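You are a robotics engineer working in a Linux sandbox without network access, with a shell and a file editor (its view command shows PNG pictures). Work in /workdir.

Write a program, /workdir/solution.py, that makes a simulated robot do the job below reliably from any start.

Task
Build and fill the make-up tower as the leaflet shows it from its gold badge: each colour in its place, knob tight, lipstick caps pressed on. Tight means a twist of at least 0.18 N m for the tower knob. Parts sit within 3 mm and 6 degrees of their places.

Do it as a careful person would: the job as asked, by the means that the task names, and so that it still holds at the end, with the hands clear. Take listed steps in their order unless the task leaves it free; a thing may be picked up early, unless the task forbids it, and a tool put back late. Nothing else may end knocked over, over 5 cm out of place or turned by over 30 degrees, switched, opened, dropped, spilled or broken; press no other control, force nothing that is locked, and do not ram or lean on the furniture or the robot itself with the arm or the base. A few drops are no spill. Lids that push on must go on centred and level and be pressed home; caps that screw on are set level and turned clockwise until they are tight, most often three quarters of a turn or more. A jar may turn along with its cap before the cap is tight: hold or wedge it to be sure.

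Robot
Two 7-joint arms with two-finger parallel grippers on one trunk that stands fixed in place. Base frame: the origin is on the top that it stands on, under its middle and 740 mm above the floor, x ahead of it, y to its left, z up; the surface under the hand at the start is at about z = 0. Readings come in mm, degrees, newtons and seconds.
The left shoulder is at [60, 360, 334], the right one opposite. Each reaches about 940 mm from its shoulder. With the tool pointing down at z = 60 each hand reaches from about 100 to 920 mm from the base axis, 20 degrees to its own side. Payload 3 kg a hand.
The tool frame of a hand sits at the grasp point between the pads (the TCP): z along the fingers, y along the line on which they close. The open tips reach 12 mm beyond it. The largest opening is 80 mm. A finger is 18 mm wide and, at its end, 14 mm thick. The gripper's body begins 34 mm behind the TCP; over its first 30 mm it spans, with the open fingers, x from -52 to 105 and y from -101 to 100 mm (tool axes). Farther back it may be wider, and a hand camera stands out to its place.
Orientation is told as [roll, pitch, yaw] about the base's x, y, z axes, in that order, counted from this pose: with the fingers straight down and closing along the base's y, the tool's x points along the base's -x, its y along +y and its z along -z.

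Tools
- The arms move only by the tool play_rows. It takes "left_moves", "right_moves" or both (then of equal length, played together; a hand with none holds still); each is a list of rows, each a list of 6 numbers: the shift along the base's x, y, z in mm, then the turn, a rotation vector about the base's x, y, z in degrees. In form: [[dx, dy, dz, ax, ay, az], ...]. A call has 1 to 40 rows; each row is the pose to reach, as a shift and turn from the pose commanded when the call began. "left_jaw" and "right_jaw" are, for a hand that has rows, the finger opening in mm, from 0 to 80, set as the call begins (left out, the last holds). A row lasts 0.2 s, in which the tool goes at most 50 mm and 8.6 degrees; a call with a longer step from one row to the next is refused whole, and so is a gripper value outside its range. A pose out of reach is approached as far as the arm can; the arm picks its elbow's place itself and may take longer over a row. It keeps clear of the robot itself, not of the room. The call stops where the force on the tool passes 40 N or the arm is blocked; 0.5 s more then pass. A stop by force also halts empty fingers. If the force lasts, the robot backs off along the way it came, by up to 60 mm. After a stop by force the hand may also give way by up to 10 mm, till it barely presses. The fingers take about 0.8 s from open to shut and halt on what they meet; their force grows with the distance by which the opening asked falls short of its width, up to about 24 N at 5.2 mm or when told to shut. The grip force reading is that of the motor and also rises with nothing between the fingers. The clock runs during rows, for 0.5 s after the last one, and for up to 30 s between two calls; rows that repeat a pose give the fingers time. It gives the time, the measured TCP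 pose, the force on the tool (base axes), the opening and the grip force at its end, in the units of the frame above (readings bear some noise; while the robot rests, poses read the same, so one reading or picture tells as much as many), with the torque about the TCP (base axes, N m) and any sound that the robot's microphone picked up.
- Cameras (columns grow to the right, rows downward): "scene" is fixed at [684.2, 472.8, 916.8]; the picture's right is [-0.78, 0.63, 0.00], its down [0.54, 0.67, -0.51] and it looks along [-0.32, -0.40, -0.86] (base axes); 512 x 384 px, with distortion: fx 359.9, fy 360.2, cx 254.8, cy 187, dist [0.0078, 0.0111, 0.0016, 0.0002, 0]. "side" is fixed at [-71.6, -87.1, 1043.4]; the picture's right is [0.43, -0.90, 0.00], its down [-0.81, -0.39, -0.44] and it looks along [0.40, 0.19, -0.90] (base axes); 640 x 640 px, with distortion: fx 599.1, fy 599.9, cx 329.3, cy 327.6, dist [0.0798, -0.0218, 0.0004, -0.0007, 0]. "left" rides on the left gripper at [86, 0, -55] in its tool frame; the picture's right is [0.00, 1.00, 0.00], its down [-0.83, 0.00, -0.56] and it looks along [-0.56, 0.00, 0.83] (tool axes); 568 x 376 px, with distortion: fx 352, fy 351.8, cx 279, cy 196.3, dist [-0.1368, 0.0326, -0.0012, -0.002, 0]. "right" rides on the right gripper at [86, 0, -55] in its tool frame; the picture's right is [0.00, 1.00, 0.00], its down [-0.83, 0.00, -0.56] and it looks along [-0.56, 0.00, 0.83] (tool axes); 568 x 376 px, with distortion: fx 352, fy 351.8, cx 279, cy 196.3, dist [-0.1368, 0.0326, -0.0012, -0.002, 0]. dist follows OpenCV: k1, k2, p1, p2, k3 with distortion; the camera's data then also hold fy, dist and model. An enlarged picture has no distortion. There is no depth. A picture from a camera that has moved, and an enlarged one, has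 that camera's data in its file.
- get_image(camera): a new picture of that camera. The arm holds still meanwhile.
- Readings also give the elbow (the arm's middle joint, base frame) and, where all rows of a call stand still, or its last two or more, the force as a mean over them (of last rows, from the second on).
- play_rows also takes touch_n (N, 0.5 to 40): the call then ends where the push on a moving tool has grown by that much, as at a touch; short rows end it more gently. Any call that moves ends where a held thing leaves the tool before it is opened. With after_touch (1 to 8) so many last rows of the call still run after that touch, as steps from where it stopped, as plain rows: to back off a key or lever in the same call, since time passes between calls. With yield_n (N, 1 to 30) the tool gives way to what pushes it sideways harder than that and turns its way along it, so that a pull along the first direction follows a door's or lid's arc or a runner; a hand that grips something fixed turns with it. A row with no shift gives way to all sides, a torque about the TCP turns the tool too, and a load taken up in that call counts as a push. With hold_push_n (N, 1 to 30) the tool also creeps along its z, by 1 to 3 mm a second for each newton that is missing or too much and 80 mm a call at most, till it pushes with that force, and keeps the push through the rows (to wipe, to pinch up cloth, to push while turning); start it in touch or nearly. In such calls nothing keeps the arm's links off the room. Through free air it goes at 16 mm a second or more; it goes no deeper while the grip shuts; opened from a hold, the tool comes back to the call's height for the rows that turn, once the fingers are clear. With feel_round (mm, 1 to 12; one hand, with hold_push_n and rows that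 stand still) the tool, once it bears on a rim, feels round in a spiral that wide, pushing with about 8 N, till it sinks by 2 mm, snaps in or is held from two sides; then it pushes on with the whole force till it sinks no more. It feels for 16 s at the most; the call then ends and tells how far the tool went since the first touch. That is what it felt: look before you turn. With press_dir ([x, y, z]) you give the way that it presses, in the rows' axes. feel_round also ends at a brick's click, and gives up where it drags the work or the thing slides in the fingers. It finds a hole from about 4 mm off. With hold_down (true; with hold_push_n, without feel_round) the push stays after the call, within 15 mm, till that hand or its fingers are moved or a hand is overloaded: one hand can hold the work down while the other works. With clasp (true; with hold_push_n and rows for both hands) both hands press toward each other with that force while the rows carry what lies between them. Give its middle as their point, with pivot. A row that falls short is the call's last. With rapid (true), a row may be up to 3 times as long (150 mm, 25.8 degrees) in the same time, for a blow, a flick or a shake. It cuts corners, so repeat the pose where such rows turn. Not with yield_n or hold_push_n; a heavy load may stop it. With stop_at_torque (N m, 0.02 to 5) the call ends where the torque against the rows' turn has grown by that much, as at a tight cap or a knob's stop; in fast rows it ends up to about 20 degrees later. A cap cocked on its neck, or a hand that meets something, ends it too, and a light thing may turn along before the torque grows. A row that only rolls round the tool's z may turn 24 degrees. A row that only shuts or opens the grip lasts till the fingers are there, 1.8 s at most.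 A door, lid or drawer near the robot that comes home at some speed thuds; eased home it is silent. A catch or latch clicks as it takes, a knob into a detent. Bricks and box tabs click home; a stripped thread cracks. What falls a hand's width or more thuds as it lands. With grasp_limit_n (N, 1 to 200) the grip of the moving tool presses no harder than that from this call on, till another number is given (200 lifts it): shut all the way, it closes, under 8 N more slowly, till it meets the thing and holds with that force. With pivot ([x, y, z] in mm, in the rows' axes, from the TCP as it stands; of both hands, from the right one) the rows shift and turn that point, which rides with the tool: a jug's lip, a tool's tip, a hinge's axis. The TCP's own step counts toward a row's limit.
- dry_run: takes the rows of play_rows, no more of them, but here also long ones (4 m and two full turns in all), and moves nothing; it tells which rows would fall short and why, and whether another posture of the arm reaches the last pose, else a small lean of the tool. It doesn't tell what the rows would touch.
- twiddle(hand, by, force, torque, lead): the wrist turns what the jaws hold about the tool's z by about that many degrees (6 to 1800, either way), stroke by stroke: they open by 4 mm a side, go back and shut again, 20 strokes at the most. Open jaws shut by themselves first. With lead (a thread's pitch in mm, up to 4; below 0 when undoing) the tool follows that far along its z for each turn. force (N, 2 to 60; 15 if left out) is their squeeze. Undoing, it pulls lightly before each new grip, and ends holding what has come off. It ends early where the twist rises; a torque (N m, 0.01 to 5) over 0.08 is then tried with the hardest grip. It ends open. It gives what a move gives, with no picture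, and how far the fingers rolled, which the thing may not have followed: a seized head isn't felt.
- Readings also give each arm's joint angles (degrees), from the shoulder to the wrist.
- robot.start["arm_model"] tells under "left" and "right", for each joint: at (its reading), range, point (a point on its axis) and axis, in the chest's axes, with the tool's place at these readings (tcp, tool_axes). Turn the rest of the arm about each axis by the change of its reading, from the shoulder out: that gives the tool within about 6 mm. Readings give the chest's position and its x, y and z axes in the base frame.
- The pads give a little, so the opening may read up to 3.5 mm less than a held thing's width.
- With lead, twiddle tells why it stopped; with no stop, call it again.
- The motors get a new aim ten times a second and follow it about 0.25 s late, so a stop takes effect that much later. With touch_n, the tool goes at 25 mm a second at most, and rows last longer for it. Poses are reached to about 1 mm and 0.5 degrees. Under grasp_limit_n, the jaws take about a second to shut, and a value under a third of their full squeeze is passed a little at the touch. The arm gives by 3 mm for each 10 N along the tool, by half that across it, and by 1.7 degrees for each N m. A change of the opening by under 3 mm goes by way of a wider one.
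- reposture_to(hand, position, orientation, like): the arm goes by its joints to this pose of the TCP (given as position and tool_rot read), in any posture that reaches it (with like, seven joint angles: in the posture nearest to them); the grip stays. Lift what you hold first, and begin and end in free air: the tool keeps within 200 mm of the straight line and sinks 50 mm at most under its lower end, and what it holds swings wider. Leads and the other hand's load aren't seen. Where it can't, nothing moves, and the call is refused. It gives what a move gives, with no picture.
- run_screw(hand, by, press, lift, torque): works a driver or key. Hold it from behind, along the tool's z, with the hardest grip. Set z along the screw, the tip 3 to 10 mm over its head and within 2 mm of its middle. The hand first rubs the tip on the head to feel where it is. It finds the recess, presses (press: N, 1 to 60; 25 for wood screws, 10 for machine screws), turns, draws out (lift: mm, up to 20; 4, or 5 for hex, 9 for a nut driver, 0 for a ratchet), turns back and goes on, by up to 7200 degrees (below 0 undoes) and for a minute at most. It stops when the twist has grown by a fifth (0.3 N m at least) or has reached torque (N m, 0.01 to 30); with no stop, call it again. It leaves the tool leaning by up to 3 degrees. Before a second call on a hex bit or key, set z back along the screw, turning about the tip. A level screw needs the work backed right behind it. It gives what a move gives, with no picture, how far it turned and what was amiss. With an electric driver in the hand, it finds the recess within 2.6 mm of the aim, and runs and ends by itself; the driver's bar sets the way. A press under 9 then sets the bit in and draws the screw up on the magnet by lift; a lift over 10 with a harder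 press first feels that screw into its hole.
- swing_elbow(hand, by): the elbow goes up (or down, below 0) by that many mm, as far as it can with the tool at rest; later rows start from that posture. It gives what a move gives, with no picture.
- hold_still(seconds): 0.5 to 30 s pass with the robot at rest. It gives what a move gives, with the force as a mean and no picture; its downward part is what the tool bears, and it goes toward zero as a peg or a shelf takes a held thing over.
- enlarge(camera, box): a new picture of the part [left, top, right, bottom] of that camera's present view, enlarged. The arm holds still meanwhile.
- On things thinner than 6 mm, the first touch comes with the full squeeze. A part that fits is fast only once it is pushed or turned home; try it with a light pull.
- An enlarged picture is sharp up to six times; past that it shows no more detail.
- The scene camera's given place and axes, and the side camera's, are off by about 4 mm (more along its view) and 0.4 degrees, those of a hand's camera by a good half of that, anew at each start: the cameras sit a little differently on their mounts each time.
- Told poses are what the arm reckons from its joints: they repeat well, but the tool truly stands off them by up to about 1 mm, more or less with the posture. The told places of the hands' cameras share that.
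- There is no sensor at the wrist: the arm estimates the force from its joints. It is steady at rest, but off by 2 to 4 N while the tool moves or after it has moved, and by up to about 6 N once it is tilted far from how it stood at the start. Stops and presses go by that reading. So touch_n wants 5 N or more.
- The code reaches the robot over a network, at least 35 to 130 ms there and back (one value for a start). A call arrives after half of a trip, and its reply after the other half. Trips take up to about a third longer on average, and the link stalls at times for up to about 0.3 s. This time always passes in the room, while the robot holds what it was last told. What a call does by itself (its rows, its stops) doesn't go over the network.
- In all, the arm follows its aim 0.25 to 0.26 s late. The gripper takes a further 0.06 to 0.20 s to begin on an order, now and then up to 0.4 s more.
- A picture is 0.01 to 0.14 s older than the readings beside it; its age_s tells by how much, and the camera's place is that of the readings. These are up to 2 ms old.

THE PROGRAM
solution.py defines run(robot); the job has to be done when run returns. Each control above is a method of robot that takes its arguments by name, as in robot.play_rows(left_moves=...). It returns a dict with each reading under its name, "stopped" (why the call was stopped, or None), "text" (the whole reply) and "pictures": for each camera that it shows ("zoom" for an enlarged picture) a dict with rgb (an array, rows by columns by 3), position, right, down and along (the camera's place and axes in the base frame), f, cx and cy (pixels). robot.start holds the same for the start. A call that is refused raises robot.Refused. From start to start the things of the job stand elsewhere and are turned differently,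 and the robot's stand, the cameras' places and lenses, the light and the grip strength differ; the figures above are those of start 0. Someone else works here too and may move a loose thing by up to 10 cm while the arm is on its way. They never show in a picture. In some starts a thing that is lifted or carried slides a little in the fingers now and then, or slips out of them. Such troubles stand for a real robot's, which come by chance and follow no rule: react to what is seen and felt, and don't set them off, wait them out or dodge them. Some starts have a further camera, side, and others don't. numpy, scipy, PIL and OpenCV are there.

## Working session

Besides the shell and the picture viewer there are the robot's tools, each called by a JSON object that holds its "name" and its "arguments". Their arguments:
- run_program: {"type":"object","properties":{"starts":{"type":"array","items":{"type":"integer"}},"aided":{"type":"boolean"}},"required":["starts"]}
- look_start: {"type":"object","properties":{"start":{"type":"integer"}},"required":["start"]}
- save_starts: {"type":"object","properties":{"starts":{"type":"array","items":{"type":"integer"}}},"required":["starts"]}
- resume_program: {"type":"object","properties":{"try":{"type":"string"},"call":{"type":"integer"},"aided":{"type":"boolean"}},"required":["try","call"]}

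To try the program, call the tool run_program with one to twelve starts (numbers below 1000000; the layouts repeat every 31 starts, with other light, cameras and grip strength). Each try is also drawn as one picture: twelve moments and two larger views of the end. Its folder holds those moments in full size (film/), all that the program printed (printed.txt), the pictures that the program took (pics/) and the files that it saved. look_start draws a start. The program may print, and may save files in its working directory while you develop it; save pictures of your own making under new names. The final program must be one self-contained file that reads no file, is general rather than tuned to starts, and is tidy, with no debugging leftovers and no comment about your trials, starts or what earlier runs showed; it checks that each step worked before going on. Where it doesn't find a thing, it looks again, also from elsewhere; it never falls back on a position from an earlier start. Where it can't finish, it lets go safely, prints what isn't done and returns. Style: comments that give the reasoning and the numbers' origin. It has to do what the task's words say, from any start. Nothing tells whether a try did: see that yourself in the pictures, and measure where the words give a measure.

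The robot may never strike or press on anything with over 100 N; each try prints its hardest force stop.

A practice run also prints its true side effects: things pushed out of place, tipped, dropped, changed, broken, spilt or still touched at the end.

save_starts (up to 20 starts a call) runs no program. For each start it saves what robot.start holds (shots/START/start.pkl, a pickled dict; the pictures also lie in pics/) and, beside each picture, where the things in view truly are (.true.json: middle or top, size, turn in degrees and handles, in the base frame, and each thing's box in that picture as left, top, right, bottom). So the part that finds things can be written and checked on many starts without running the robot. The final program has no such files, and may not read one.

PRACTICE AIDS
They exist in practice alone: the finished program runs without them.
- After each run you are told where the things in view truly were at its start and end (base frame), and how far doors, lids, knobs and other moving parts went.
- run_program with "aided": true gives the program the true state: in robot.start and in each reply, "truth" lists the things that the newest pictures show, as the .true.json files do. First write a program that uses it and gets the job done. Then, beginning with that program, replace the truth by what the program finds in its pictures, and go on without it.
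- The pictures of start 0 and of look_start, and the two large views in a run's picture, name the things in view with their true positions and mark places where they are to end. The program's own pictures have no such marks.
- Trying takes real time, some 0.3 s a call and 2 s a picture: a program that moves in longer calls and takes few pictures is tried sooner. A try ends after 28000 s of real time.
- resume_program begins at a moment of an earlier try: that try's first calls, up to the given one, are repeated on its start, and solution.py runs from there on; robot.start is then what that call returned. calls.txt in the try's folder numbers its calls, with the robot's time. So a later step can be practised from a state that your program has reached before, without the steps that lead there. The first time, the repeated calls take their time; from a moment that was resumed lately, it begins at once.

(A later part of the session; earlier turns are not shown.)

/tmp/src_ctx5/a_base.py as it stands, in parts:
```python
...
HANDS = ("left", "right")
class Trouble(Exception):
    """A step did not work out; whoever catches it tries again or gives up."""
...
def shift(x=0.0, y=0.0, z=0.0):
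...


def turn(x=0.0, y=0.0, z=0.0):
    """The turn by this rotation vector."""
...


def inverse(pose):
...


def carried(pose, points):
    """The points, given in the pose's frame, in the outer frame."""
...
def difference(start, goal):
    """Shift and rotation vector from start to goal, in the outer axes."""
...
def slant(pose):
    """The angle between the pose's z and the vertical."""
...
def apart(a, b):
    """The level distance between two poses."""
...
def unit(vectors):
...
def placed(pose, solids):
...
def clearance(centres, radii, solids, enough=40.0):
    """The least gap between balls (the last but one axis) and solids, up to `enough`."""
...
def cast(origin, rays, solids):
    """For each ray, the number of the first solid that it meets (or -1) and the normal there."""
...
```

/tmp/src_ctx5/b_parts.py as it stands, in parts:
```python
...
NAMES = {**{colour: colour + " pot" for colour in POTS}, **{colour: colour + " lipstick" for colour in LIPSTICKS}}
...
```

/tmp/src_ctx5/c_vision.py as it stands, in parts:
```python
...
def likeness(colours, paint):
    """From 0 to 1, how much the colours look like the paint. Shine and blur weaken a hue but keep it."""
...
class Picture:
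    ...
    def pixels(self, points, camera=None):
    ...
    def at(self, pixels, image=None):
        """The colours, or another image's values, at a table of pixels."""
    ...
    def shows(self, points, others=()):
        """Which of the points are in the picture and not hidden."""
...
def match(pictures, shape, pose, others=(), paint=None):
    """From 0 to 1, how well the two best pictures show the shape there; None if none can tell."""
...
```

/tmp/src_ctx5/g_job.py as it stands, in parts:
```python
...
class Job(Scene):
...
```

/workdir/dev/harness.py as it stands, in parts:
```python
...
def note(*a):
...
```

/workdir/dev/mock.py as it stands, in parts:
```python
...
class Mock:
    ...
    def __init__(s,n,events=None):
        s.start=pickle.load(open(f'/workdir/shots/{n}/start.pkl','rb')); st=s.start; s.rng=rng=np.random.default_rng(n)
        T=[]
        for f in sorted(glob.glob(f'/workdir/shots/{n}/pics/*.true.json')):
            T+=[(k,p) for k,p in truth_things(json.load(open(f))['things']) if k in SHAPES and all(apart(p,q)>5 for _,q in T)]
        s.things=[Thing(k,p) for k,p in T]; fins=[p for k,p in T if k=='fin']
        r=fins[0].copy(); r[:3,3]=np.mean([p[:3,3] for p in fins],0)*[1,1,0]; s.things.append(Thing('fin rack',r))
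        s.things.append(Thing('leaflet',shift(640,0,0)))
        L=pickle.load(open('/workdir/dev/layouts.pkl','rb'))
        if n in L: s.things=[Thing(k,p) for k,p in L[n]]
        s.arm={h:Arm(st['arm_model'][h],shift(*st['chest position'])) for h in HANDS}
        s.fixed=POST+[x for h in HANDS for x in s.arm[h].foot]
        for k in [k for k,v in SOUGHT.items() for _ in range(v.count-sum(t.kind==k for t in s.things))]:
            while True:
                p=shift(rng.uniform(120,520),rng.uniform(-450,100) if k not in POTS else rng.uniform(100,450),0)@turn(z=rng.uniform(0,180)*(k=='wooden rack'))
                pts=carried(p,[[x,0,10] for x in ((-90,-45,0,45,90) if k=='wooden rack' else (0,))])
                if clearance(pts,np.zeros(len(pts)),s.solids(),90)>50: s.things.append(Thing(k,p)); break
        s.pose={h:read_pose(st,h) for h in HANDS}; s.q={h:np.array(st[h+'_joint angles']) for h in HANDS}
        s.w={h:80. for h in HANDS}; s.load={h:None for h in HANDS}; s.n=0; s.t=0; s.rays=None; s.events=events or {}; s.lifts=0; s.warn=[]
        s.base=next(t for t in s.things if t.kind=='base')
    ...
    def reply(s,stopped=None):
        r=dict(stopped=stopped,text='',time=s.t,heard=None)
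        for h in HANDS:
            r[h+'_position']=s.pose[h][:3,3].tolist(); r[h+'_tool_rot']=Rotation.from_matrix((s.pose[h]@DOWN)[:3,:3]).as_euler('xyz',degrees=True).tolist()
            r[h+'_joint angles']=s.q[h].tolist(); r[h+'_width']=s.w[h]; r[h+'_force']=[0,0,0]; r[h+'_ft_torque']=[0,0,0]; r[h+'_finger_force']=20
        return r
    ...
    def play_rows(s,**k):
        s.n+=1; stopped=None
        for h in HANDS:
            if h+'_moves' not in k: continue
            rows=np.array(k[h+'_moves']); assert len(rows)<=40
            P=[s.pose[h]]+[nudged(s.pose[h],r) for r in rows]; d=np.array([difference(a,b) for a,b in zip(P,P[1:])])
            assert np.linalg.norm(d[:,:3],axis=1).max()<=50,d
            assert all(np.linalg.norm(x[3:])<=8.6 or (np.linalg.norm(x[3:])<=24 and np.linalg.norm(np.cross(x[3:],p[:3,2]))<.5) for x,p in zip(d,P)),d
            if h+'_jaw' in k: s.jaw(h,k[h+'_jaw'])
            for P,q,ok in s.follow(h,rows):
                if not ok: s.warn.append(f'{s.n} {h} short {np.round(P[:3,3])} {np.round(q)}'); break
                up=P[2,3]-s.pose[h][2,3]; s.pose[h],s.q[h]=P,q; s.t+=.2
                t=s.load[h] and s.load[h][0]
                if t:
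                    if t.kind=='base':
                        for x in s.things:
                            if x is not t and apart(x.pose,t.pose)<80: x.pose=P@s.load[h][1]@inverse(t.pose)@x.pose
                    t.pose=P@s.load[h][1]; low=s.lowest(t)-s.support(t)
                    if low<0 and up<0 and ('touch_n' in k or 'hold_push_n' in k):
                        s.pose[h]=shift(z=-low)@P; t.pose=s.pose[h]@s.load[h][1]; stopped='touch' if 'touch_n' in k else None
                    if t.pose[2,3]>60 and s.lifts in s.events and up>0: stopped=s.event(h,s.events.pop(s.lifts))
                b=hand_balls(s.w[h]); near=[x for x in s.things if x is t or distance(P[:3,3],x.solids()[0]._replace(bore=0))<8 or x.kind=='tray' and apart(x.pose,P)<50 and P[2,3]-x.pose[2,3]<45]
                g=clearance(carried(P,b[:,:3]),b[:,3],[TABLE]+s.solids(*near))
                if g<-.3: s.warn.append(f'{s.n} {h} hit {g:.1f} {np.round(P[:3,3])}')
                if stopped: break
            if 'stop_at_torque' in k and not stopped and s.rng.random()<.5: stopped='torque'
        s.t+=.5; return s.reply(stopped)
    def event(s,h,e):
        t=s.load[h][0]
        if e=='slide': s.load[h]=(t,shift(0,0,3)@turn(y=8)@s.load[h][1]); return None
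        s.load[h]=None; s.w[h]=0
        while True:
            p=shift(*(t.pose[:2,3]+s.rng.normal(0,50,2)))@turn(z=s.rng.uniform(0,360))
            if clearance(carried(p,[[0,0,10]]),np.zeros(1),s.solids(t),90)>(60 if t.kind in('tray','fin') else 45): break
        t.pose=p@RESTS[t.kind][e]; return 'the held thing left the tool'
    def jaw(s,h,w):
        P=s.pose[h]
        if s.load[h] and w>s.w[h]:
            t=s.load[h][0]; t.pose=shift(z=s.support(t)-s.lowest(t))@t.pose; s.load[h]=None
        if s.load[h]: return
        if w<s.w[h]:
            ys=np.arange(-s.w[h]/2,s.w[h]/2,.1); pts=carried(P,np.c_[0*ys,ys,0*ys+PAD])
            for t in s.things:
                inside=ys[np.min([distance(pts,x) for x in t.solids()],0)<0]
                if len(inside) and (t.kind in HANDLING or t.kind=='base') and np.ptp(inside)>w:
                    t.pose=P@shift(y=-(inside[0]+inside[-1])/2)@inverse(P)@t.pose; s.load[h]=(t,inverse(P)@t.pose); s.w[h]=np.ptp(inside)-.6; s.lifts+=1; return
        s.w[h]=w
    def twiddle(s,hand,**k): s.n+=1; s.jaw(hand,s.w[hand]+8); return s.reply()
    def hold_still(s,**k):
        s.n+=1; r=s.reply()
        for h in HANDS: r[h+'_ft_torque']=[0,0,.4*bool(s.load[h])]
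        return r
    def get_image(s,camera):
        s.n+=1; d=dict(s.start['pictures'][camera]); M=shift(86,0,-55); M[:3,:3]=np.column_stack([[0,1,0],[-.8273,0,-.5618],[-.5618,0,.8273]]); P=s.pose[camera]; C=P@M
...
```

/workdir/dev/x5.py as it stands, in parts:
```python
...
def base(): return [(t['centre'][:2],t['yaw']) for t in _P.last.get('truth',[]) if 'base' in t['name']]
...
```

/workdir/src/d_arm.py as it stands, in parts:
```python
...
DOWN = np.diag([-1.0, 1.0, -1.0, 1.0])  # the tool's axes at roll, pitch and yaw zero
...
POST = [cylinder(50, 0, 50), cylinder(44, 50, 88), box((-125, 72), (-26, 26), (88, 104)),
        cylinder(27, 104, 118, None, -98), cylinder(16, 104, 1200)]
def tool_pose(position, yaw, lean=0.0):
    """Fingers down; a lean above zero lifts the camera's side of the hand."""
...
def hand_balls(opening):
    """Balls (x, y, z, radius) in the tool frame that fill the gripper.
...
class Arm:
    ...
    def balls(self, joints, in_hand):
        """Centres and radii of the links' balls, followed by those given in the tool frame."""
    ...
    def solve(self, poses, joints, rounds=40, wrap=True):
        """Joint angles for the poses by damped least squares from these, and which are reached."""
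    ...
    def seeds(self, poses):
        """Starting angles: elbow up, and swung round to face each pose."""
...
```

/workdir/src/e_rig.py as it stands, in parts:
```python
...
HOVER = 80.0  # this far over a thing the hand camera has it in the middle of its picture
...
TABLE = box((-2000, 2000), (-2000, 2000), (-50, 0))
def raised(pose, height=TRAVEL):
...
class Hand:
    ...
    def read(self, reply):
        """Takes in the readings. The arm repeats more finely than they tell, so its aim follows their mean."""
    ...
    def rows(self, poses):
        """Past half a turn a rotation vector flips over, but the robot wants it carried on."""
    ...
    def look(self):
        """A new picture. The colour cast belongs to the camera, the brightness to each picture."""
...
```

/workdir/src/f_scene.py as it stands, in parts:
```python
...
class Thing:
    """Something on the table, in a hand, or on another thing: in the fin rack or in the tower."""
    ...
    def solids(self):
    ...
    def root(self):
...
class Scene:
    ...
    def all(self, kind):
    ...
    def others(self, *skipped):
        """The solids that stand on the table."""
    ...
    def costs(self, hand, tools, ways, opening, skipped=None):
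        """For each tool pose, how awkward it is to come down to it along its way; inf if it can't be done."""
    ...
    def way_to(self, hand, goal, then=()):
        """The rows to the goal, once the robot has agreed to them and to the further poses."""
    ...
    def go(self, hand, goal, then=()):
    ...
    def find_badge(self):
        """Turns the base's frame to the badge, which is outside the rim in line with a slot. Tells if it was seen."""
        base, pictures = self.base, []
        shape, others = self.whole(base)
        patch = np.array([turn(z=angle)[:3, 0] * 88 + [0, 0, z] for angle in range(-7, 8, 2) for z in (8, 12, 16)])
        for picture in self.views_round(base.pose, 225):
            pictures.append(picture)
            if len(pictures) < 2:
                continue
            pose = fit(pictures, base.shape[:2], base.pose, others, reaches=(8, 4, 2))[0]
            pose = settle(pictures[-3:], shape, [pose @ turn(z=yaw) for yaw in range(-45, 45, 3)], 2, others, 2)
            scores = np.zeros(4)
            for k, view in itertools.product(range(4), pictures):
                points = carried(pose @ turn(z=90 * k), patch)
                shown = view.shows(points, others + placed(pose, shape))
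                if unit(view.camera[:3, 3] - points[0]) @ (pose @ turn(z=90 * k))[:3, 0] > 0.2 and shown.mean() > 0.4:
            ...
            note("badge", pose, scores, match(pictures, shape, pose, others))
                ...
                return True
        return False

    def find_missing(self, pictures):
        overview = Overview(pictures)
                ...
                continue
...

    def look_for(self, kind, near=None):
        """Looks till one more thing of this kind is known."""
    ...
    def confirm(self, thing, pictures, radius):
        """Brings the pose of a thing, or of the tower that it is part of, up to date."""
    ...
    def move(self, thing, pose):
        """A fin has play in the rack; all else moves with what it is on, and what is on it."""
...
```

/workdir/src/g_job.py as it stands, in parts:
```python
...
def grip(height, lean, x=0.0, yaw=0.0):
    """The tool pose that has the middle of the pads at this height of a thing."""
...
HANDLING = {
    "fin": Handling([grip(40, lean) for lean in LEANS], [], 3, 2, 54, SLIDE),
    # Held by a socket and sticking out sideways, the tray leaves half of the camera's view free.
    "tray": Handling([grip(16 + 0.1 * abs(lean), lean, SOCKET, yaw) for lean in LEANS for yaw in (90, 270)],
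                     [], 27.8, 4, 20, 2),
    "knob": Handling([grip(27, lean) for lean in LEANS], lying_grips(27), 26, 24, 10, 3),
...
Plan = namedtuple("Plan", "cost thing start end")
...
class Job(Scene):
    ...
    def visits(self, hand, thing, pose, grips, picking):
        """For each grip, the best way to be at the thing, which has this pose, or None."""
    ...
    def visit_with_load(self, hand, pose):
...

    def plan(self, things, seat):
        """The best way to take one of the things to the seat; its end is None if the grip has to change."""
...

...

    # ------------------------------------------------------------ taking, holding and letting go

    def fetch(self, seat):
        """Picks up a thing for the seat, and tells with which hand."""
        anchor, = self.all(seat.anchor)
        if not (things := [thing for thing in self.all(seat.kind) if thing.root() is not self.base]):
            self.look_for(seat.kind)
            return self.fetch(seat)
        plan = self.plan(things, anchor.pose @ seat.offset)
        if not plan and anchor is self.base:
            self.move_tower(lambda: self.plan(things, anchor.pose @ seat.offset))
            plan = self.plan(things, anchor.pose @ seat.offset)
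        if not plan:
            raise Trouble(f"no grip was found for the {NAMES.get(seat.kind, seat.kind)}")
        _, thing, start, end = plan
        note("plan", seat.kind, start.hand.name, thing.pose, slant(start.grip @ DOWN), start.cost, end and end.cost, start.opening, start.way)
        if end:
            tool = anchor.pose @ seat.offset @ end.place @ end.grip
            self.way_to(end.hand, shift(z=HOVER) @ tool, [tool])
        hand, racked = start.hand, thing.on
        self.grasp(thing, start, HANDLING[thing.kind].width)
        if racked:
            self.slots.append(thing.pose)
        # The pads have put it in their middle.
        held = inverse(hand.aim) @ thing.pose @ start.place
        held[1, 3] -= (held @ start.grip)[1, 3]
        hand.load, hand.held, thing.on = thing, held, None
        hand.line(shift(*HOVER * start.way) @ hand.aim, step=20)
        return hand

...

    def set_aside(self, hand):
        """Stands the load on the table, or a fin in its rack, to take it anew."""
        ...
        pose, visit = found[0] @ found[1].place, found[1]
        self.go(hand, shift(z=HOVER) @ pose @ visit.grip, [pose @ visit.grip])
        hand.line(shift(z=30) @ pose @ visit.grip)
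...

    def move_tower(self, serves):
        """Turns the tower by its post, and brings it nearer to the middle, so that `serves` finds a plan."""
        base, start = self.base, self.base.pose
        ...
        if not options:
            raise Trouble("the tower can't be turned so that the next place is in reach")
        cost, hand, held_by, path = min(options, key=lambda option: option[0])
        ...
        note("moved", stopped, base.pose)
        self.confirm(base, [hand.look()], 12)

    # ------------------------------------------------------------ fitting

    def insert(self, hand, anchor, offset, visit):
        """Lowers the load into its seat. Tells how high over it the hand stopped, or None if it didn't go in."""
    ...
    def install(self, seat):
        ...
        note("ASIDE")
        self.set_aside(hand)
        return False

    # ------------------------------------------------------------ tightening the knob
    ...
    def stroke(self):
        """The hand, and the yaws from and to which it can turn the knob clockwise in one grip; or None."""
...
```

```bash
cd /workdir; grep -H -B6 -A8 "DROPPED" runs/*/notes.txt | cut -c1-260; cat dev/blind.py dev/calls.py
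```

```text
runs/020_start4/notes.txt-93 grasp None 2.40 [-0.24 -0.28 -0.28 -0.09 0.03 -0.14] [0.60 0.20 0.10]
runs/020_start4/notes.txt-95 TROUBLE OutOfReach('the right hand has no way there')
runs/020_start4/notes.txt-95 ASIDE
runs/020_start4/notes.txt-96 TROUBLE OutOfReach('the right hand has no way there')
runs/020_start4/notes.txt-96 ASIDE
runs/020_start4/notes.txt-99 in hand [0.40 -0.30 0.44 0.13 0.06 0.09] 0.79 0.74 2.20
runs/020_start4/notes.txt:100 DROPPED fin <390.4 -240.0 26.0|-180.0 s0.1> stopped in row 11 (right hand): the force on the tool changed by as much as was asked; the commanded pose now lies on the row's line, as far along as the tool got None
runs/020_start4/notes.txt-100 TROUBLE Lost("the fin isn't where it was")
runs/020_start4/notes.txt-111 fin [[0.75 <387.8 -240.2 0.0|0.7>] [0.07 <-71.4 -248.1 0.0|89.5>]]
runs/020_start4/notes.txt-111 plan fin left <387.8 -240.2 0.0|0.7> 0.00 0.83 0.84 17 [0.00 0.00 1.00]
runs/020_start4/notes.txt-115 locate fin [0.51 0.37 0.24 0.00 0.00 -0.35] 0.80
runs/020_start4/notes.txt-117 locate fin [-0.28 0.04 0.39 0.00 0.00 -0.15] 0.95
runs/020_start4/notes.txt-119 grasp None 2.40 [0.04 0.09 0.50 -0.10 0.10 -0.11] [-2.70 0.20 -1.90]
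runs/020_start4/notes.txt-123 SLID [17.1 -0.06 -9.0 0.02 26.4 -0.05] 0.66 0.90 2.40
runs/020_start4/notes.txt-123 locate base [0.23 -0.02 -0.05 0.00 0.00 0.26] 0.40
--
runs/020_start5/notes.txt-155 locate yellow [0.20 0.34 -0.25 0.00 0.00 0.02] 0.70
runs/020_start5/notes.txt-155 DONE 6
runs/020_start5/notes.txt-155 plan green left <423.3 414.7 0.0|0.5> 22.0 0.88 3.1 53.2 [0.00 0.00 1.00]
runs/020_start5/notes.txt-160 locate green [0.51 1.55 0.26 0.00 0.00 -0.02] 0.86
runs/020_start5/notes.txt-162 locate green [0.04 0.12 0.37 0.00 0.00 -0.02] 0.82
runs/020_start5/notes.txt-164 grasp None 37.9 [0.58 0.35 -0.45 0.09 -0.10 -0.00] [-3.3 2.80 1.70]
runs/020_start5/notes.txt:165 DROPPED green <424.1 416.3 80.0|0.5 s0.3> stopped in row 5 (left hand): the held thing left the tool; the commanded pose is now the measured one None
runs/020_start5/notes.txt-165 TROUBLE Lost("the green pot isn't where it was")
runs/020_start5/notes.txt-174 green [[0.80 <427.8 421.9 0.0|-0.0>]]
runs/020_start5/notes.txt-174 plan green left <427.8 421.9 0.0|-0.0> 22.0 0.88 3.1 53.2 [0.00 0.00 1.00]
runs/020_start5/notes.txt-178 locate green [1.28 0.30 0.27 0.00 0.00 -0.02] 0.84
runs/020_start5/notes.txt-180 locate green [-0.11 0.04 0.37 0.00 0.00 -0.03] 0.83
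runs/020_start5/notes.txt-182 grasp None 37.9 [0.02 -0.11 -0.25 0.00 0.10 -0.23] [-0.50 1.20 1.50]
runs/020_start5/notes.txt-186 SLID [-14.3 -0.02 -8.9 -0.00 -35.8 -0.00] 0.01 0.72 37.9
runs/020_start5/notes.txt-186 locate base [0.88 0.13 -0.04 0.00 0.00 0.07] 0.39
--
runs/021_start1/notes.txt-185 sits green [-0.86 -1.16 -1.92 0.00 0.00 0.01] 0.50
runs/021_start1/notes.txt-185 DONE 7
runs/021_start1/notes.txt-185 plan blue right <223.2 -56.3 0.0|2.0> 22.0 0.97 3.3 53.2 [0.00 0.00 1.00]
runs/021_start1/notes.txt-190 locate blue [1.29 0.05 -0.32 0.00 0.00 0.03] 0.96
runs/021_start1/notes.txt-192 locate blue [0.12 -0.00 -0.49 0.00 0.00 0.04] 0.97
runs/021_start1/notes.txt-194 grasp None 37.9 [-0.26 -0.24 -0.45 0.24 -0.14 -0.11] [0.00 0.20 2.00]
runs/021_start1/notes.txt:197 DROPPED blue <263.4 -28.0 178.2|61.6 s6.5> stopped in row 11 (right hand): the held thing left the tool; the commanded pose is now the measured one thud
runs/021_start1/notes.txt-197 TROUBLE Lost("the blue pot isn't where it was")
runs/021_start1/notes.txt-208 blue [[0.94 <246.9 -31.0 0.0|1.1>]]
runs/021_start1/notes.txt-208 plan blue right <246.9 -31.0 0.0|1.1> 22.0 2.65 3.3 53.2 [0.00 0.00 1.00]
runs/021_start1/notes.txt-212 locate blue [0.76 -0.34 -0.35 0.00 0.00 0.03] 0.81
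runs/021_start1/notes.txt-214 locate blue [-0.14 0.21 -0.25 0.00 0.00 0.03] 0.80
runs/021_start1/notes.txt-216 grasp None 37.9 [0.11 -0.02 -0.35 0.06 -0.19 0.16] [-0.50 1.10 0.80]
runs/021_start1/notes.txt-220 locate base [0.27 -0.07 -0.09 0.00 0.00 -0.11] 0.31
runs/021_start1/notes.txt-222 locate base [-0.11 -0.11 -0.14 0.00 0.00 -0.02] 0.24
def _survey():
    job.things=[Thing(t.kind,t.pose.copy()) for t in R.things]; job.base=job.all('base')[0]
    for f in job.all('fin'): f.on=job.all('fin rack')[0]
def _locate(thing,pictures,radius,rise=0): return thing.pose,1
job.survey=_survey; job.locate=_locate; job.see_load=lambda hand:None
common.fit=lambda p,s,pose,*a,**k:(pose,None)
import pickle,sys,numpy as np
def calls(d):
    out=[]
    with open(d+'/calls.pkl','rb') as f:
        while True:
            try: out.append(pickle.load(f))
            except EOFError: return out
if __name__=='__main__':
    a,b=int(sys.argv[2]),int(sys.argv[3])
    for n,name,k,r in calls(sys.argv[1]):
        if a<=n<=b:
            h='left' if 'left_moves' in k or k.get('hand')=='left' else 'right'
            kk={x:((len(v),np.round(v[-1],1).tolist()) if x.endswith('moves') else v) for x,v in k.items()}
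            print(n,name,kk,'->',r.get('stopped'),*([r[h+x] for x in('_position','_tool_rot','_force','_ft_torque','_width')] if h+'_position' in r else [r['text'][:300] if name=='dry_run' else '']),{x:v for x,v in r.items() if not x.startswith(('left','right','chest','text','pictures','truth','stopped','time','taken'))} or '')
```

```bash
cd /workdir; cp -r src /tmp/src_ctx6; python3 - <<'EOF'
import re
p='/workdir/src/g_job.py'; s=open(p).read()
a=s.index("    def plan(self, things, seat):"); b=s.index("    # ------------------------------------------------------------ taking, holding")
s=s[:a]+'''    def plan(self, things, place):
        """The best way to take one of the things to the place in one grip, or None."""
        plans, handling = [], HANDLING[things[0].kind]
        for hand, lying in itertools.product(self.hands, (False, True)):
            grips = handling.lying if lying else handling.standing
            posed = [thing for thing in things if (slant(thing.pose) > 45) == lying]
            ends = [end for end in self.visits(hand, things[0], place, grips, False) if end] if posed else []
            for thing in posed if ends else ():
                for start, end in zip(self.visits(hand, thing, thing.pose, [end.grip for end in ends], True), ends):
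                    if start:
                        plans.append(Plan(start.cost + end.cost + slant(start.grip @ DOWN) / 15, thing, start, end))
        return min(plans, key=lambda plan: plan.cost, default=None)

    def spots(self, thing, place=None):
        """Yields free places to stand a thing on; if a place is given, those from which it can be taken there."""
        if thing.kind == "fin":
            poses = [slot for slot in self.slots if all(apart(slot, fin.pose) > 9 for fin in self.all("fin") if fin.on)]
        else:
            points = np.array([(x, y, 10) for x in range(200, 560, 20) for y in range(-400, 401, 20)], float)
            room, poses = clearance(points[:, None], np.zeros(1), self.others(thing), 130), []
            for k in np.argsort(np.hypot(points[:, 0] - 400, points[:, 1]) / 8 - room):  # both hands reach the middle
                if room[k] > 70 and all(apart(pose, shift(*points[k])) > 90 for pose in poses):
                    poses.append(shift(*points[k, :2]))
        return (pose for pose in poses[:10] if place is None or self.plan([Thing(thing.kind, pose)], place))

'''+s[b:]
a=s.index("    def fetch(self, seat):"); b=s.index("        hand, racked = start.hand")
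s=s[:a]+'''    def fetch(self, seat):
        """Picks up a thing for the seat, and tells with which hand."""
        def place():
            return anchor.pose @ seat.offset

        def directly():
            # Under the tray the post can't be gripped, so by then the knob has to be in a hand's reach.
            return (seat.kind != "tray" or self.stroke()) and self.plan(things, place())

        def by_a_spot():
            return next(filter(None, (self.plan(things, spot) for spot in self.spots(things[0], place()))), None)

        anchor, = self.all(seat.anchor)
        while not (things := [thing for thing in self.all(seat.kind) if thing.root() is not self.base]):
            self.look_for(seat.kind)
        things = [thing for thing in things if apart(thing.pose, place()) < 15] or things  # that one is in the way
        for planner in (directly, by_a_spot):
            if plan := planner() or anchor is self.base and self.move_tower(planner) and planner():
                break
        else:
            raise Trouble(f"no grip was found for the {NAMES.get(seat.kind, seat.kind)}")
        _, thing, start, end = plan
        note("plan", planner.__name__, seat.kind, start.hand.name, thing.pose, slant(start.grip @ DOWN), start.cost, end.cost, start.opening, start.way)
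        if planner is directly:
            tool = place() @ end.place @ end.grip
            self.way_to(end.hand, shift(z=HOVER) @ tool, [tool])
'''+s[b:]
a=s.index("    def set_aside(self, hand):"); b=s.index("        self.go(hand, shift(z=HOVER) @ pose @ visit.grip, [pose @ visit.grip])")
s=s[:a]+'''    def set_aside(self, hand, place=None):
        """Stands the load on the table, or a fin in its rack, from where it can be taken to the place anew."""
        for pose in itertools.chain(self.spots(hand.load, place), self.spots(hand.load)):
            if visit := self.visit_with_load(hand, pose):
                break
        else:
            raise Trouble("there is no room to put it down")
        pose = pose @ visit.place
'''+s[b:]
s=s.replace('''        self.set_aside(hand)
        return False
''','''        self.set_aside(hand, anchor.pose @ seat.offset)
        return False
''')
s=s.replace('''        """Turns the tower by its post, and brings it nearer to the middle, so that `serves` finds a plan."""''','''        """Turns the tower by its post and brings it nearer to the middle, if `serves` then finds a plan."""''')
s=s.replace('''            raise Trouble("the tower can't be turned so that the next place is in reach")''','''            return False''')
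s=s.replace('''        self.confirm(base, [hand.look()], 12)

''','''        self.confirm(base, [hand.look()], 12)
        return True

''')
open(p,'w').write(s)
p='/workdir/src/f_scene.py'; s=open(p).read()
a=s.index("            scores = np.zeros(4)\n"); b=s.index("    def find_missing")
s=s[:a]+'''            gold = [[], [], [], []]
            for k, view in itertools.product(range(4), pictures):
                points = carried(pose @ turn(z=90 * k), patch)
                shown = view.shows(points, others + placed(pose, shape))
                if unit(view.camera[:3, 3] - points[0]) @ (pose @ turn(z=90 * k))[:3, 0] > 0.2 and shown.mean() > 0.4:
                    gold[k].append(likeness(view.at(view.pixels(points[shown])[None]), "gold").mean())
            # The badge shows as 0.6 or more and the bare rim as next to nothing. A side that no picture
            # shows counts as between them, so that it is taken in the end if the other three are bare.
            scores = [max(side, default=0.3) for side in gold]
            note("badge", pose, scores, match(pictures, shape, pose, others))
            second, best = sorted(scores)[-2:]
            found = pose @ turn(z=90 * np.argmax(scores)) if best > second + 0.2 else None
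            if found is not None and best > 0.5:
                break
        if found is not None:
            self.move(base, found)
        return found is not None

'''+s[b:]
s=s.replace("base, pictures = self.base, []","base, pictures, found = self.base, [], None")
open(p,'w').write(s)

p='/workdir/dev/mock.py'; s=open(p).read()
s=s.replace('''    def twiddle(s,hand,**k): s.n+=1; s.jaw(hand,s.w[hand]+8); return s.reply()
    def hold_still(s,**k):
        s.n+=1; r=s.reply()
        for h in HANDS: r[h+'_ft_torque']=[0,0,.4*bool(s.load[h])]
        return r
''','''    def reposture_to(s,hand,position,orientation,like):
        s.n+=1; s.t+=3; s.pose[hand]=tool_pose(position,0); s.q[hand]=np.array(like); s.warn.append(f'{s.n} repost'); return s.reply()
    def hold_still(s,**k):
        s.n+=1; s.t+=.5; return s.reply()
''')
s=s.replace("r[h+'_ft_torque']=[0,0,0]","r[h+'_ft_torque']=[0,0,.35*bool(s.load[h] and s.load[h][0].kind=='knob' and s.screwed>2200)]")
s=s.replace("s.lifts=0;","s.lifts=0; s.screwed=0; s.sunk=0;")
s=s.replace('''                up=P[2,3]-s.pose[h][2,3]; s.pose[h],s.q[h]=P,q; s.t+=.2
                t=s.load[h] and s.load[h][0]
                if t:
''','''                up=P[2,3]-s.pose[h][2,3]; roll=difference(s.pose[h],P)[5]; s.pose[h],s.q[h]=P,q; s.t+=.2
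                t=s.load[h] and s.load[h][0]
                if t and t.kind=='knob' and apart(t.pose,s.base.pose)<3 and t.pose[2,3]<82 and s.load[h][2] and P[2,3]<112:
                    s.screwed-=roll
                    if s.screwed>2200 and 'stop_at_torque' in k: stopped='torque'
                    if stopped: break
                    continue
                if not t and s.w[h]<1 and up<0 and 'touch_n' in k:
                    tips=carried(P,[(x,y,12) for x in(-9,0,9) for y in (-10,0,10)]); tips[:,2]+=30
                    gap=min(cast(p,np.array([[0,0,-1.]]),s.solids())[2][0]-30 for p in tips)
                    if gap<0: s.pose[h]=shift(z=-gap)@P; stopped='touch'; break
                    continue
                if t:
''')
s=s.replace("            if 'stop_at_torque' in k and not stopped and s.rng.random()<.5: stopped='torque'\n","""            if s.screwed>2200 and s.load[h] and s.load[h][0].kind=='knob' and abs(rows[-1][5])>3:
                s.sunk+=.3; r=s.reply(stopped); r[h+'_position'][2]-=s.sunk; return r
""")
s=s.replace("s.load[h]=(t,inverse(P)@t.pose);","s.load[h]=(t,inverse(P)@t.pose,t.pose[2,3]>60); s.sunk=0;")
s=s.replace("s.load[h]=(t,shift(0,0,3)@turn(y=8)@s.load[h][1])","s.load[h]=(t,shift(z=-8)@t.pose if 0 else inverse(s.pose[h])@shift(z=-8)@t.pose,0)")
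open(p,'w').write(s)
EOF
export OMP_NUM_THREADS=1; (timeout 500 python3 dev/mock.py '[1,3]' blind > /tmp/a.txt 2>&1 &) ; timeout 500 python3 dev/mock.py '[4,7]' blind; cat /tmp/a.txt
```

```text
4 ok calls 442 sim 552 cpu 22 []
1 ok calls 441 sim 559 cpu 23 []
3 ok calls 479 sim 595 cpu 34 []
```

```bash
cd /workdir; wc -l /tmp/mock7.txt; tail -n 12 /tmp/mock7.txt | cut -c1-200; grep -c . /tmp/mock1.txt; grep -E "plan|TOWER|TROUBLE|ASIDE|pressed|twist|UNTW" /tmp/mock3.txt | cut -c1-150
```

```text
47 /tmp/mock7.txt
115 grasp None 36.0 [0.00 -0.00 0.00 0.00 0.00 -0.00] [0 0 0]
119 moved None <260.0 -150.0 0.0|0.0>
120 plan directly black left <-71.4 -63.5 0.0|-0.0> 60.0 1.71 3.00 53.2 [-0.75 -0.43 0.50]
121 TROUBLE OutOfReach('the left hand has no way there')
121 plan directly black left <-71.4 -63.5 0.0|-0.0> 60.0 2.30 3.00 53.2 [-0.61 -0.61 0.50]
122 TROUBLE OutOfReach('the left hand has no way there')
122 plan directly black left <-71.4 -63.5 0.0|-0.0> 60.0 6.9 3.00 53.2 [-0.84 -0.22 0.50]
123 TROUBLE OutOfReach('the left hand has no way there')
123 TROUBLE Trouble('no grip was found for the black pot')
123 TROUBLE Trouble('no grip was found for the black pot')
123 TROUBLE Trouble('no grip was found for the black pot')
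123 TROUBLE Trouble('no grip was found for the black pot')
111
0 plan directly fin left <347.7 403.4 4.0|99.3> 15.0 6.8 2.81 11 [-0.04 0.26 0.97]
19 TOWER right 13.7 <250.0 230.0 0.0|-3.0> <280.0 230.0 0.0|-93.0> 0.00
34 plan directly fin right <314.2 397.9 4.0|99.3> 30.0 7.4 1.27 11 [0.08 -0.49 0.87]
52 TOWER right 13.6 <280.0 230.0 0.0|-93.0> <300.0 230.0 0.0|177.0> 0.00
65 plan directly fin right <280.6 392.4 4.0|99.3> 30.0 7.7 1.27 11 [0.08 -0.49 0.87]
83 plan directly fin left <247.1 386.9 4.0|99.3> 60.0 2.86 3.9 17 [-0.14 0.85 0.50]
103 plan directly black left <351.6 672.5 0.0|0.1> 45.0 1.25 5.6 53.2 [0.68 0.18 0.71]
121 plan directly yellow left <383.1 495.0 0.0|0.2> 30.0 0.91 3.7 53.2 [0.00 0.00 1.00]
139 plan directly green left <158.8 471.7 0.0|2.3> 60.0 1.78 2.72 53.2 [0.59 0.64 0.50]
157 TOWER right 9.4 <300.0 230.0 0.0|177.0> <360.0 220.0 0.0|87.0> 0.00
171 plan directly blue left <501.2 497.8 0.0|0.5> 22.0 0.89 3.3 53.2 [0.00 0.00 1.00]
190 plan directly tray left <573.0 373.1 0.0|10.7> 30.0 1.81 2.32 41.8 [0.00 0.00 1.00]
208 plan directly knob right <385.6 -164.3 0.0|0.5> 0.00 1.57 1.07 40 [0.00 0.00 1.00]
316 twist 0.35 True
319 plan directly purple right <412.2 -12.2 0.0|-0.0> 0.00 0.83 4.0 34 [0.00 0.00 1.00]
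338 plan directly pink right <495.5 53.7 0.0|0.1> 0.00 0.83 4.1 34 [0.00 0.00 1.00]
356 plan directly orange right <466.1 -83.4 0.0|0.2> 0.00 0.83 4.0 34 [0.00 0.00 1.00]
374 plan directly red right <458.9 133.0 0.0|0.5> 0.00 1.04 4.8 34 [0.00 0.00 1.00]
392 plan directly cap right <521.5 -43.6 0.0|0.3> 0.00 0.83 2.09 34.6 [0.00 0.00 1.00]
412 pressed cap -0.00 None
413 plan directly cap right <293.3 108.9 0.0|0.3> 0.00 0.86 2.09 34.6 [0.00 0.00 1.00]
433 pressed cap -0.00 None
434 plan directly cap right <149.4 107.1 0.0|0.1> 0.00 0.98 2.09 34.6 [0.00 0.00 1.00]
454 pressed cap -0.00 None
455 plan directly cap right <138.5 -0.1 0.0|0.5> 15.0 1.19 2.16 34.6 [0.00 0.00 1.00]
477 pressed cap -0.00 None
```

```bash
cd /workdir; grep -h -o '"name": "black[^}]*' shots/7/pics/*.true.json | head -3 | cut -c1-200; ls shots/7/pics; cat > dev/t25.py <<'EOF'
import sys; sys.path.insert(0,'/workdir/dev')
from mock import *
R=Mock(7); job=Job(R); job.things=[Thing(t.kind,t.pose.copy()) for t in R.things]; job.base=job.all('base')[0]
t=job.all('black')[0]; print(t.pose[:3,3], job.hands[1].arm.low, job.hands[1].arm.high)
for hand in job.hands:
  for lean in (0,15,30,45,60,-15,-30,-45,-60):
    out=[]
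    for yaw in range(0,360,15):
        tool=t.pose@turn(z=yaw)@grip(29,lean)
        for way in (-tool[:3,2],):
            st=np.array([shift(*d*way)@tool for d in (0,10,22,36,55,80)]); st=np.r_[st,[raised(st[-1])]]
            b=hand_balls(47); c=b[:,:3]@st[:,:3,:3].swapaxes(-1,-2)+st[:,None,:3,3]
            g=clearance(c,b[:,3],[TABLE]+job.others(t),30)
            if g.min()>0:
                q,ok=hand.arm.solve(st,hand.arm.seeds(st),25)
                cen,rad=hand.arm.balls(q,b[b[:,3]>20])
                out.append((yaw,round(g.min()),ok.all(),np.round(q[0]).astype(int).tolist(),round(clearance(cen[:,11:],rad[11:],POST[-1:],50).min()),round(float(job.costs(hand,tool[None],way[None],47,t)[0]),1)))
    for o in out: print(hand.name,lean,*o)
EOF
OMP_NUM_THREADS=1 python3 dev/t25.py
```

```text
"name": "black eye gel pot", "centre": [-71.0, -64.0, 17.0], "size": [39.0, 39.0, 33.0], "yaw": 75.0, "tilt": 0, "foot_top_z": [0.0, 33.0]
"name": "black eye gel pot", "centre": [-71.0, -64.0, 17.0], "size": [39.0, 39.0, 33.0], "yaw": 75.0, "tilt": 0, "foot_top_z": [0.0, 33.0]
"name": "black eye gel pot", "centre": [-71.0, -64.0, 17.0], "size": [39.0, 39.0, 33.0], "yaw": 75.0, "tilt": 0, "foot_top_z": [0.0, 33.0], "box": [320, 315, 338, 340]
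000_left.json
000_left.png
000_left.true.json
000_right.json
000_right.png
000_right.true.json
000_scene.json
000_scene.png
000_scene.true.json
000_side.json
000_side.png
000_side.true.json
[-71.42158513 -63.52486911   0.        ] [-164.  -99. -164.    6. -164.  -33. -209.] [164.  99. 164. 174. 164. 179. 119.]
left 30 240 5 True [109, 30, 0, 124, -6, 55, -6] -10 inf
left 45 225 13 True [114, 37, 0, 113, -16, 73, -11] 17 2.4
left 45 240 17 True [110, 39, 0, 111, -7, 75, -5] -3 inf
left 45 255 15 True [107, 39, 0, 110, 1, 76, 1] -26 inf
left 45 270 13 True [103, 38, 0, 112, 10, 75, 7] -57 inf
left 45 285 8 True [100, 37, 0, 114, 18, 72, 13] -66 inf
left 60 195 2 True [124, 41, -2, 113, -36, 80, -18] 50 6.3
left 60 210 9 True [120, 45, -1, 106, -26, 86, -15] 50 1.1
left 60 225 9 True [116, 47, -1, 100, -17, 91, -11] 31 1.7
left 60 240 9 True [111, 49, 0, 97, -8, 94, -5] 3 inf
left 60 255 9 True [107, 49, 0, 96, 1, 95, 1] -28 inf
left -15 75 0 True [107, 24, 0, 136, 1, 35, -179] -24 inf
left -30 60 14 True [109, 30, 0, 124, -6, 55, -186] -10 inf
left -30 75 18 True [107, 30, 0, 124, 1, 56, -179] -26 inf
left -30 90 13 True [104, 30, 0, 125, 9, 55, -172] -48 inf
left -30 105 5 True [102, 29, 1, 126, 17, 53, -166] -57 inf
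right 30 240 5 False [121, 13, -5, 159, -110, 25, -14] 19 inf
right 45 225 13 True [133, 17, -3, 157, -89, 44, -8] 43 2.6
right 45 240 17 False [131, 15, -3, 160, -108, 43, -5] 26 inf
right 45 255 15 False [129, 14, -3, 163, -128, 43, -2] 46 inf
right 45 270 13 False [122, 14, 0, 165, -147, 44, -1] 23 inf
right 45 285 8 False [162, 21, -30, 172, 20, -32, -160] 29 inf
right 60 195 2 True [139, 28, -2, 144, -54, 64, -9] 50 6.8
right 60 210 9 True [142, 25, -3, 149, -68, 61, -6] 50 1.9
right 60 225 9 True [142, 24, -3, 154, -84, 59, -3] 50 2.4
right 60 240 9 False [142, 22, -3, 159, -102, 59, 2] 50 inf
right 60 255 9 False [139, 21, -2, 164, -120, 62, 5] 50 inf
right -15 75 0 False [114, 16, -8, 154, -118, 6, -211] -23 inf
right -30 60 14 False [121, 13, -5, 159, -110, 25, -194] 50 inf
right -30 75 18 False [119, 13, -4, 159, -129, 24, -192] 47 inf
right -30 90 13 False [113, 13, 0, 158, -148, 23, -189] 30 inf
right -30 105 5 False [160, 22, -40, 172, -6, -32, 27] 9 inf
```

View /workdir/shots/7/pics/000_scene.png

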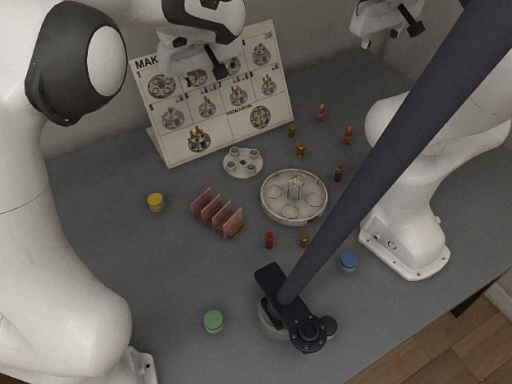

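```bash
cd /workdir; python3 dev/build.py; python3 -c "import ast;ast.parse(open('solution.py').read())"
```

```text
(no output)
```

{"name": "run_program", "arguments": {"starts": [0,1,4,5], "aided": true}}

```text
start 0: the program ran to its end; ended at 827 s after 511 calls; force stops 0; side effects: none; picture: runs/025_start0/film.png
truly, at the start (base frame, mm): make-up tower base middle [199.0, 34.0, 45.0], turned -85.0 degrees; divider fin middle [176.0, 226.0, 32.0], turned -104.0 degrees; blue night cream pot middle [364.0, 459.0, 17.0], turned 95.0 degrees; red lipstick middle [466.0, -229.0, 32.0], turned -36.0 degrees; divider fin middle [209.0, 218.0, 32.0], turned -104.0 degrees; green clay mask pot middle [541.0, 427.0, 17.0], turned -8.0 degrees; pink lipstick middle [349.0, -129.0, 32.0], turned -126.0 degrees; divider fin middle [242.0, 209.0, 32.0], turned -104.0 degrees; yellow lip butter pot middle [443.0, 450.0, 17.0], turned -46.0 degrees; purple lipstick middle [326.0, -337.0, 32.0], turned -73.0 degrees; divider fin middle [275.0, 201.0, 32.0], turned -104.0 degrees; orange lipstick middle [400.0, -53.0, 32.0], turned -159.0 degrees; lipstick tray middle [412.0, 261.0, 11.0], turned -121.0 degrees; gold lipstick cap middle [186.0, -204.0, 19.0], turned 45.0 degrees; gold lipstick cap middle [485.0, 22.0, 19.0], turned 88.0 degrees; gold lipstick cap middle [468.0, -63.0, 19.0], turned -144.0 degrees
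truly, at the end (base frame, mm): make-up tower base middle [299.0, 15.0, 45.0], turned 6.0 degrees; divider fin middle [252.0, 10.0, 42.0], turned -174.0 degrees; blue night cream pot middle [265.0, -26.0, 31.0], turned -25.0 degrees; red lipstick middle [302.0, -26.0, 108.0], turned -76.0 degrees; divider fin middle [295.0, 63.0, 42.0], turned 96.0 degrees; green clay mask pot middle [333.0, 57.0, 31.0], turned 43.0 degrees; pink lipstick middle [294.0, 54.0, 108.0], turned -152.0 degrees; divider fin middle [347.0, 20.0, 42.0], turned -174.0 degrees; yellow lip butter pot middle [259.0, 49.0, 31.0], turned -145.0 degrees; purple lipstick middle [338.0, 18.0, 108.0], turned -68.0 degrees; divider fin middle [304.0, -33.0, 42.0], turned 96.0 degrees; black eye gel pot middle [341.0, -19.0, 31.0], turned -99.0 degrees; orange lipstick middle [258.0, 10.0, 108.0], turned 86.0 degrees; lipstick tray middle [299.0, 14.0, 81.0], turned -85.0 degrees; gold lipstick cap middle [302.0, -26.0, 129.0], turned 170.0 degrees; gold lipstick cap middle [294.0, 54.0, 129.0], turned 108.0 degrees

start 1: the program ran to its end; ended at 1230 s after 705 calls; force stops 0; side effects: none; picture: runs/025_start1/film.png
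truly, at the start (base frame, mm): make-up tower base middle [350.0, 0.0, 45.0], turned -90.0 degrees; divider fin middle [158.0, 170.0, 32.0], turned -100.0 degrees; blue night cream pot middle [224.0, -56.0, 17.0], turned -101.0 degrees; red lipstick middle [453.0, -189.0, 32.0], turned -50.0 degrees; divider fin middle [191.0, 164.0, 32.0], turned -100.0 degrees; green clay mask pot middle [374.0, 445.0, 17.0], turned 105.0 degrees; pink lipstick middle [404.0, -330.0, 32.0], turned -176.0 degrees; divider fin middle [225.0, 158.0, 32.0], turned -100.0 degrees; yellow lip butter pot middle [308.0, 312.0, 17.0], turned -83.0 degrees; purple lipstick middle [215.0, -130.0, 32.0], turned 76.0 degrees; divider fin middle [258.0, 152.0, 32.0], turned -100.0 degrees; black eye gel pot middle [477.0, 349.0, 17.0], turned -138.0 degrees; orange lipstick middle [475.0, -279.0, 32.0], turned -17.0 degrees; lipstick tray middle [478.0, 206.0, 11.0], turned -91.0 degrees; gold lipstick cap middle [534.0, 40.0, 19.0], turned -117.0 degrees; gold lipstick cap middle [198.0, -360.0, 19.0], turned 40.0 degrees
truly, at the end (base frame, mm): make-up tower base middle [349.0, 0.0, 45.0], turned -89.0 degrees; divider fin middle [348.0, 47.0, 42.0], turned 90.0 degrees; blue night cream pot middle [311.0, 36.0, 31.0], turned 7.0 degrees; red lipstick middle [308.0, -1.0, 108.0], turned -51.0 degrees; divider fin middle [397.0, 0.0, 42.0], turned -179.0 degrees; green clay mask pot middle [387.0, -38.0, 31.0], turned 44.0 degrees; pink lipstick middle [388.0, -1.0, 108.0], turned -176.0 degrees; divider fin middle [350.0, -48.0, 42.0], turned -89.0 degrees; yellow lip butter pot middle [387.0, 37.0, 31.0], turned 7.0 degrees; purple lipstick middle [348.0, -41.0, 108.0], turned 31.0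 degrees; divider fin middle [301.0, -1.0, 42.0], turned -180.0 degrees; black eye gel pot middle [312.0, -38.0, 31.0], turned 86.0 degrees; orange lipstick middle [348.0, 39.0, 108.0], turned 43.0 degrees; lipstick tray middle [349.0, -1.0, 81.0], turned -90.0 degrees; gold lipstick cap middle [348.0, -41.0, 129.0], turned -118.0 degrees; gold lipstick cap middle [523.0, 31.0, 10.0], turned 155.0 degrees
Stopped: the cap isn't where it was 1

start 4: the program ran to its end; ended at 1647 s after 793 calls; force stops 0; side effects: none; picture: runs/025_start4/film.png
truly, at the start (base frame, mm): make-up tower base middle [471.0, 35.0, 45.0], turned 175.0 degrees; divider fin middle [246.0, 216.0, 32.0], turned -109.0 degrees; blue night cream pot middle [294.0, -11.0, 17.0], turned -39.0 degrees; red lipstick middle [481.0, -325.0, 32.0], turned 56.0 degrees; divider fin middle [278.0, 205.0, 32.0], turned -109.0 degrees; green clay mask pot middle [233.0, 388.0, 17.0], turned -140.0 degrees; pink lipstick middle [320.0, -134.0, 32.0], turned -167.0 degrees; divider fin middle [311.0, 194.0, 32.0], turned -109.0 degrees; yellow lip butter pot middle [229.0, 111.0, 17.0], turned -126.0 degrees; purple lipstick middle [300.0, -434.0, 32.0], turned 41.0 degrees; divider fin middle [343.0, 183.0, 32.0], turned -109.0 degrees; black eye gel pot middle [382.0, 428.0, 17.0], turned 3.0 degrees; orange lipstick middle [261.0, 49.0, 32.0], turned 74.0 degrees; lipstick tray middle [509.0, 229.0, 11.0], turned -78.0 degrees; gold lipstick cap middle [162.0, -236.0, 19.0], turned 24.0 degrees; gold lipstick cap middle [512.0, -212.0, 19.0], turned -160.0 degrees
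truly, at the end (base frame, mm): make-up tower base middle [448.0, 79.0, 45.0], turned 147.0 degrees; divider fin middle [487.0, 53.0, 42.0], turned -33.0 degrees; blue night cream pot middle [499.0, 90.0, 31.0], turned 18.0 degrees; red lipstick middle [470.0, 113.0, 108.0], turned 72.0 degrees; divider fin middle [422.0, 40.0, 42.0], turned -122.0 degrees; green clay mask pot middle [397.0, 67.0, 31.0], turned 67.0 degrees; pink lipstick middle [427.0, 46.0, 108.0], turned -155.0 degrees; divider fin middle [408.0, 105.0, 42.0], turned 147.0 degrees; yellow lip butter pot middle [460.0, 28.0, 31.0], turned 77.0 degrees; purple lipstick middle [415.0, 101.0, 108.0], turned 81.0 degrees; divider fin middle [473.0, 119.0, 42.0], turned -122.0 degrees; black eye gel pot middle [437.0, 130.0, 31.0], turned 97.0 degrees; orange lipstick middle [482.0, 58.0, 108.0], turned 86.0 degrees; lipstick tray middle [449.0, 79.0, 81.0], turned -123.0 degrees; gold lipstick cap middle [162.0, -236.0, 19.0], turned 24.0 degrees; gold lipstick cap middle [427.0, 46.0, 129.0], turned -164.0 degrees
Stopped: the tray isn't where it was 2

start 5: the program ran to its end; ended at 783 s after 479 calls; force stops 0; side effects: none; picture: runs/025_start5/film.png
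truly, at the start (base frame, mm): make-up tower base middle [340.0, -21.0, 45.0], turned -94.0 degrees; divider fin middle [197.0, 165.0, 32.0], turned -88.0 degrees; blue night cream pot middle [199.0, 69.0, 17.0], turned 41.0 degrees; red lipstick middle [444.0, -212.0, 32.0], turned -116.0 degrees; divider fin middle [231.0, 166.0, 32.0], turned -88.0 degrees; green clay mask pot middle [423.0, 416.0, 17.0], turned 8.0 degrees; pink lipstick middle [117.0, -13.0, 32.0], turned 87.0 degrees; divider fin middle [265.0, 168.0, 32.0], turned -88.0 degrees; yellow lip butter pot middle [530.0, -5.0, 17.0], turned -119.0 degrees; purple lipstick middle [505.0, -69.0, 32.0], turned -13.0 degrees; divider fin middle [299.0, 169.0, 32.0], turned -88.0 degrees; black eye gel pot middle [298.0, 264.0, 17.0], turned -43.0 degrees; orange lipstick middle [384.0, -181.0, 32.0], turned 84.0 degrees; lipstick tray middle [428.0, 187.0, 11.0], turned -144.0 degrees; gold lipstick cap middle [428.0, -268.0, 19.0], turned 86.0 degrees; gold lipstick cap middle [464.0, -151.0, 19.0], turned 169.0 degrees
truly, at the end (base frame, mm): make-up tower base middle [339.0, -19.0, 45.0], turned -96.0 degrees; divider fin middle [333.0, -66.0, 42.0], turned -96.0 degrees; blue night cream pot middle [306.0, 22.0, 31.0], turned 125.0 degrees; red lipstick middle [298.0, -15.0, 108.0], turned -138.0 degrees; divider fin middle [291.0, -14.0, 42.0], turned 173.0 degrees; green clay mask pot middle [372.0, -60.0, 31.0], turned -44.0 degrees; pink lipstick middle [377.0, -23.0, 108.0], turned -122.0 degrees; divider fin middle [386.0, -23.0, 42.0], turned 174.0 degrees; yellow lip butter pot middle [379.0, 15.0, 31.0], turned -80.0 degrees; purple lipstick middle [334.0, -59.0, 108.0], turned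 25.0 degrees; divider fin middle [343.0, 28.0, 42.0], turned -96.0 degrees; black eye gel pot middle [297.0, -51.0, 31.0], turned -167.0 degrees; orange lipstick middle [342.0, 21.0, 108.0], turned 123.0 degrees; lipstick tray middle [338.0, -19.0, 81.0], turned 174.0 degrees; gold lipstick cap middle [377.0, -23.0, 129.0], turned 79.0 degrees; gold lipstick cap middle [334.0, -59.0, 129.0], turned 161.0 degrees
```

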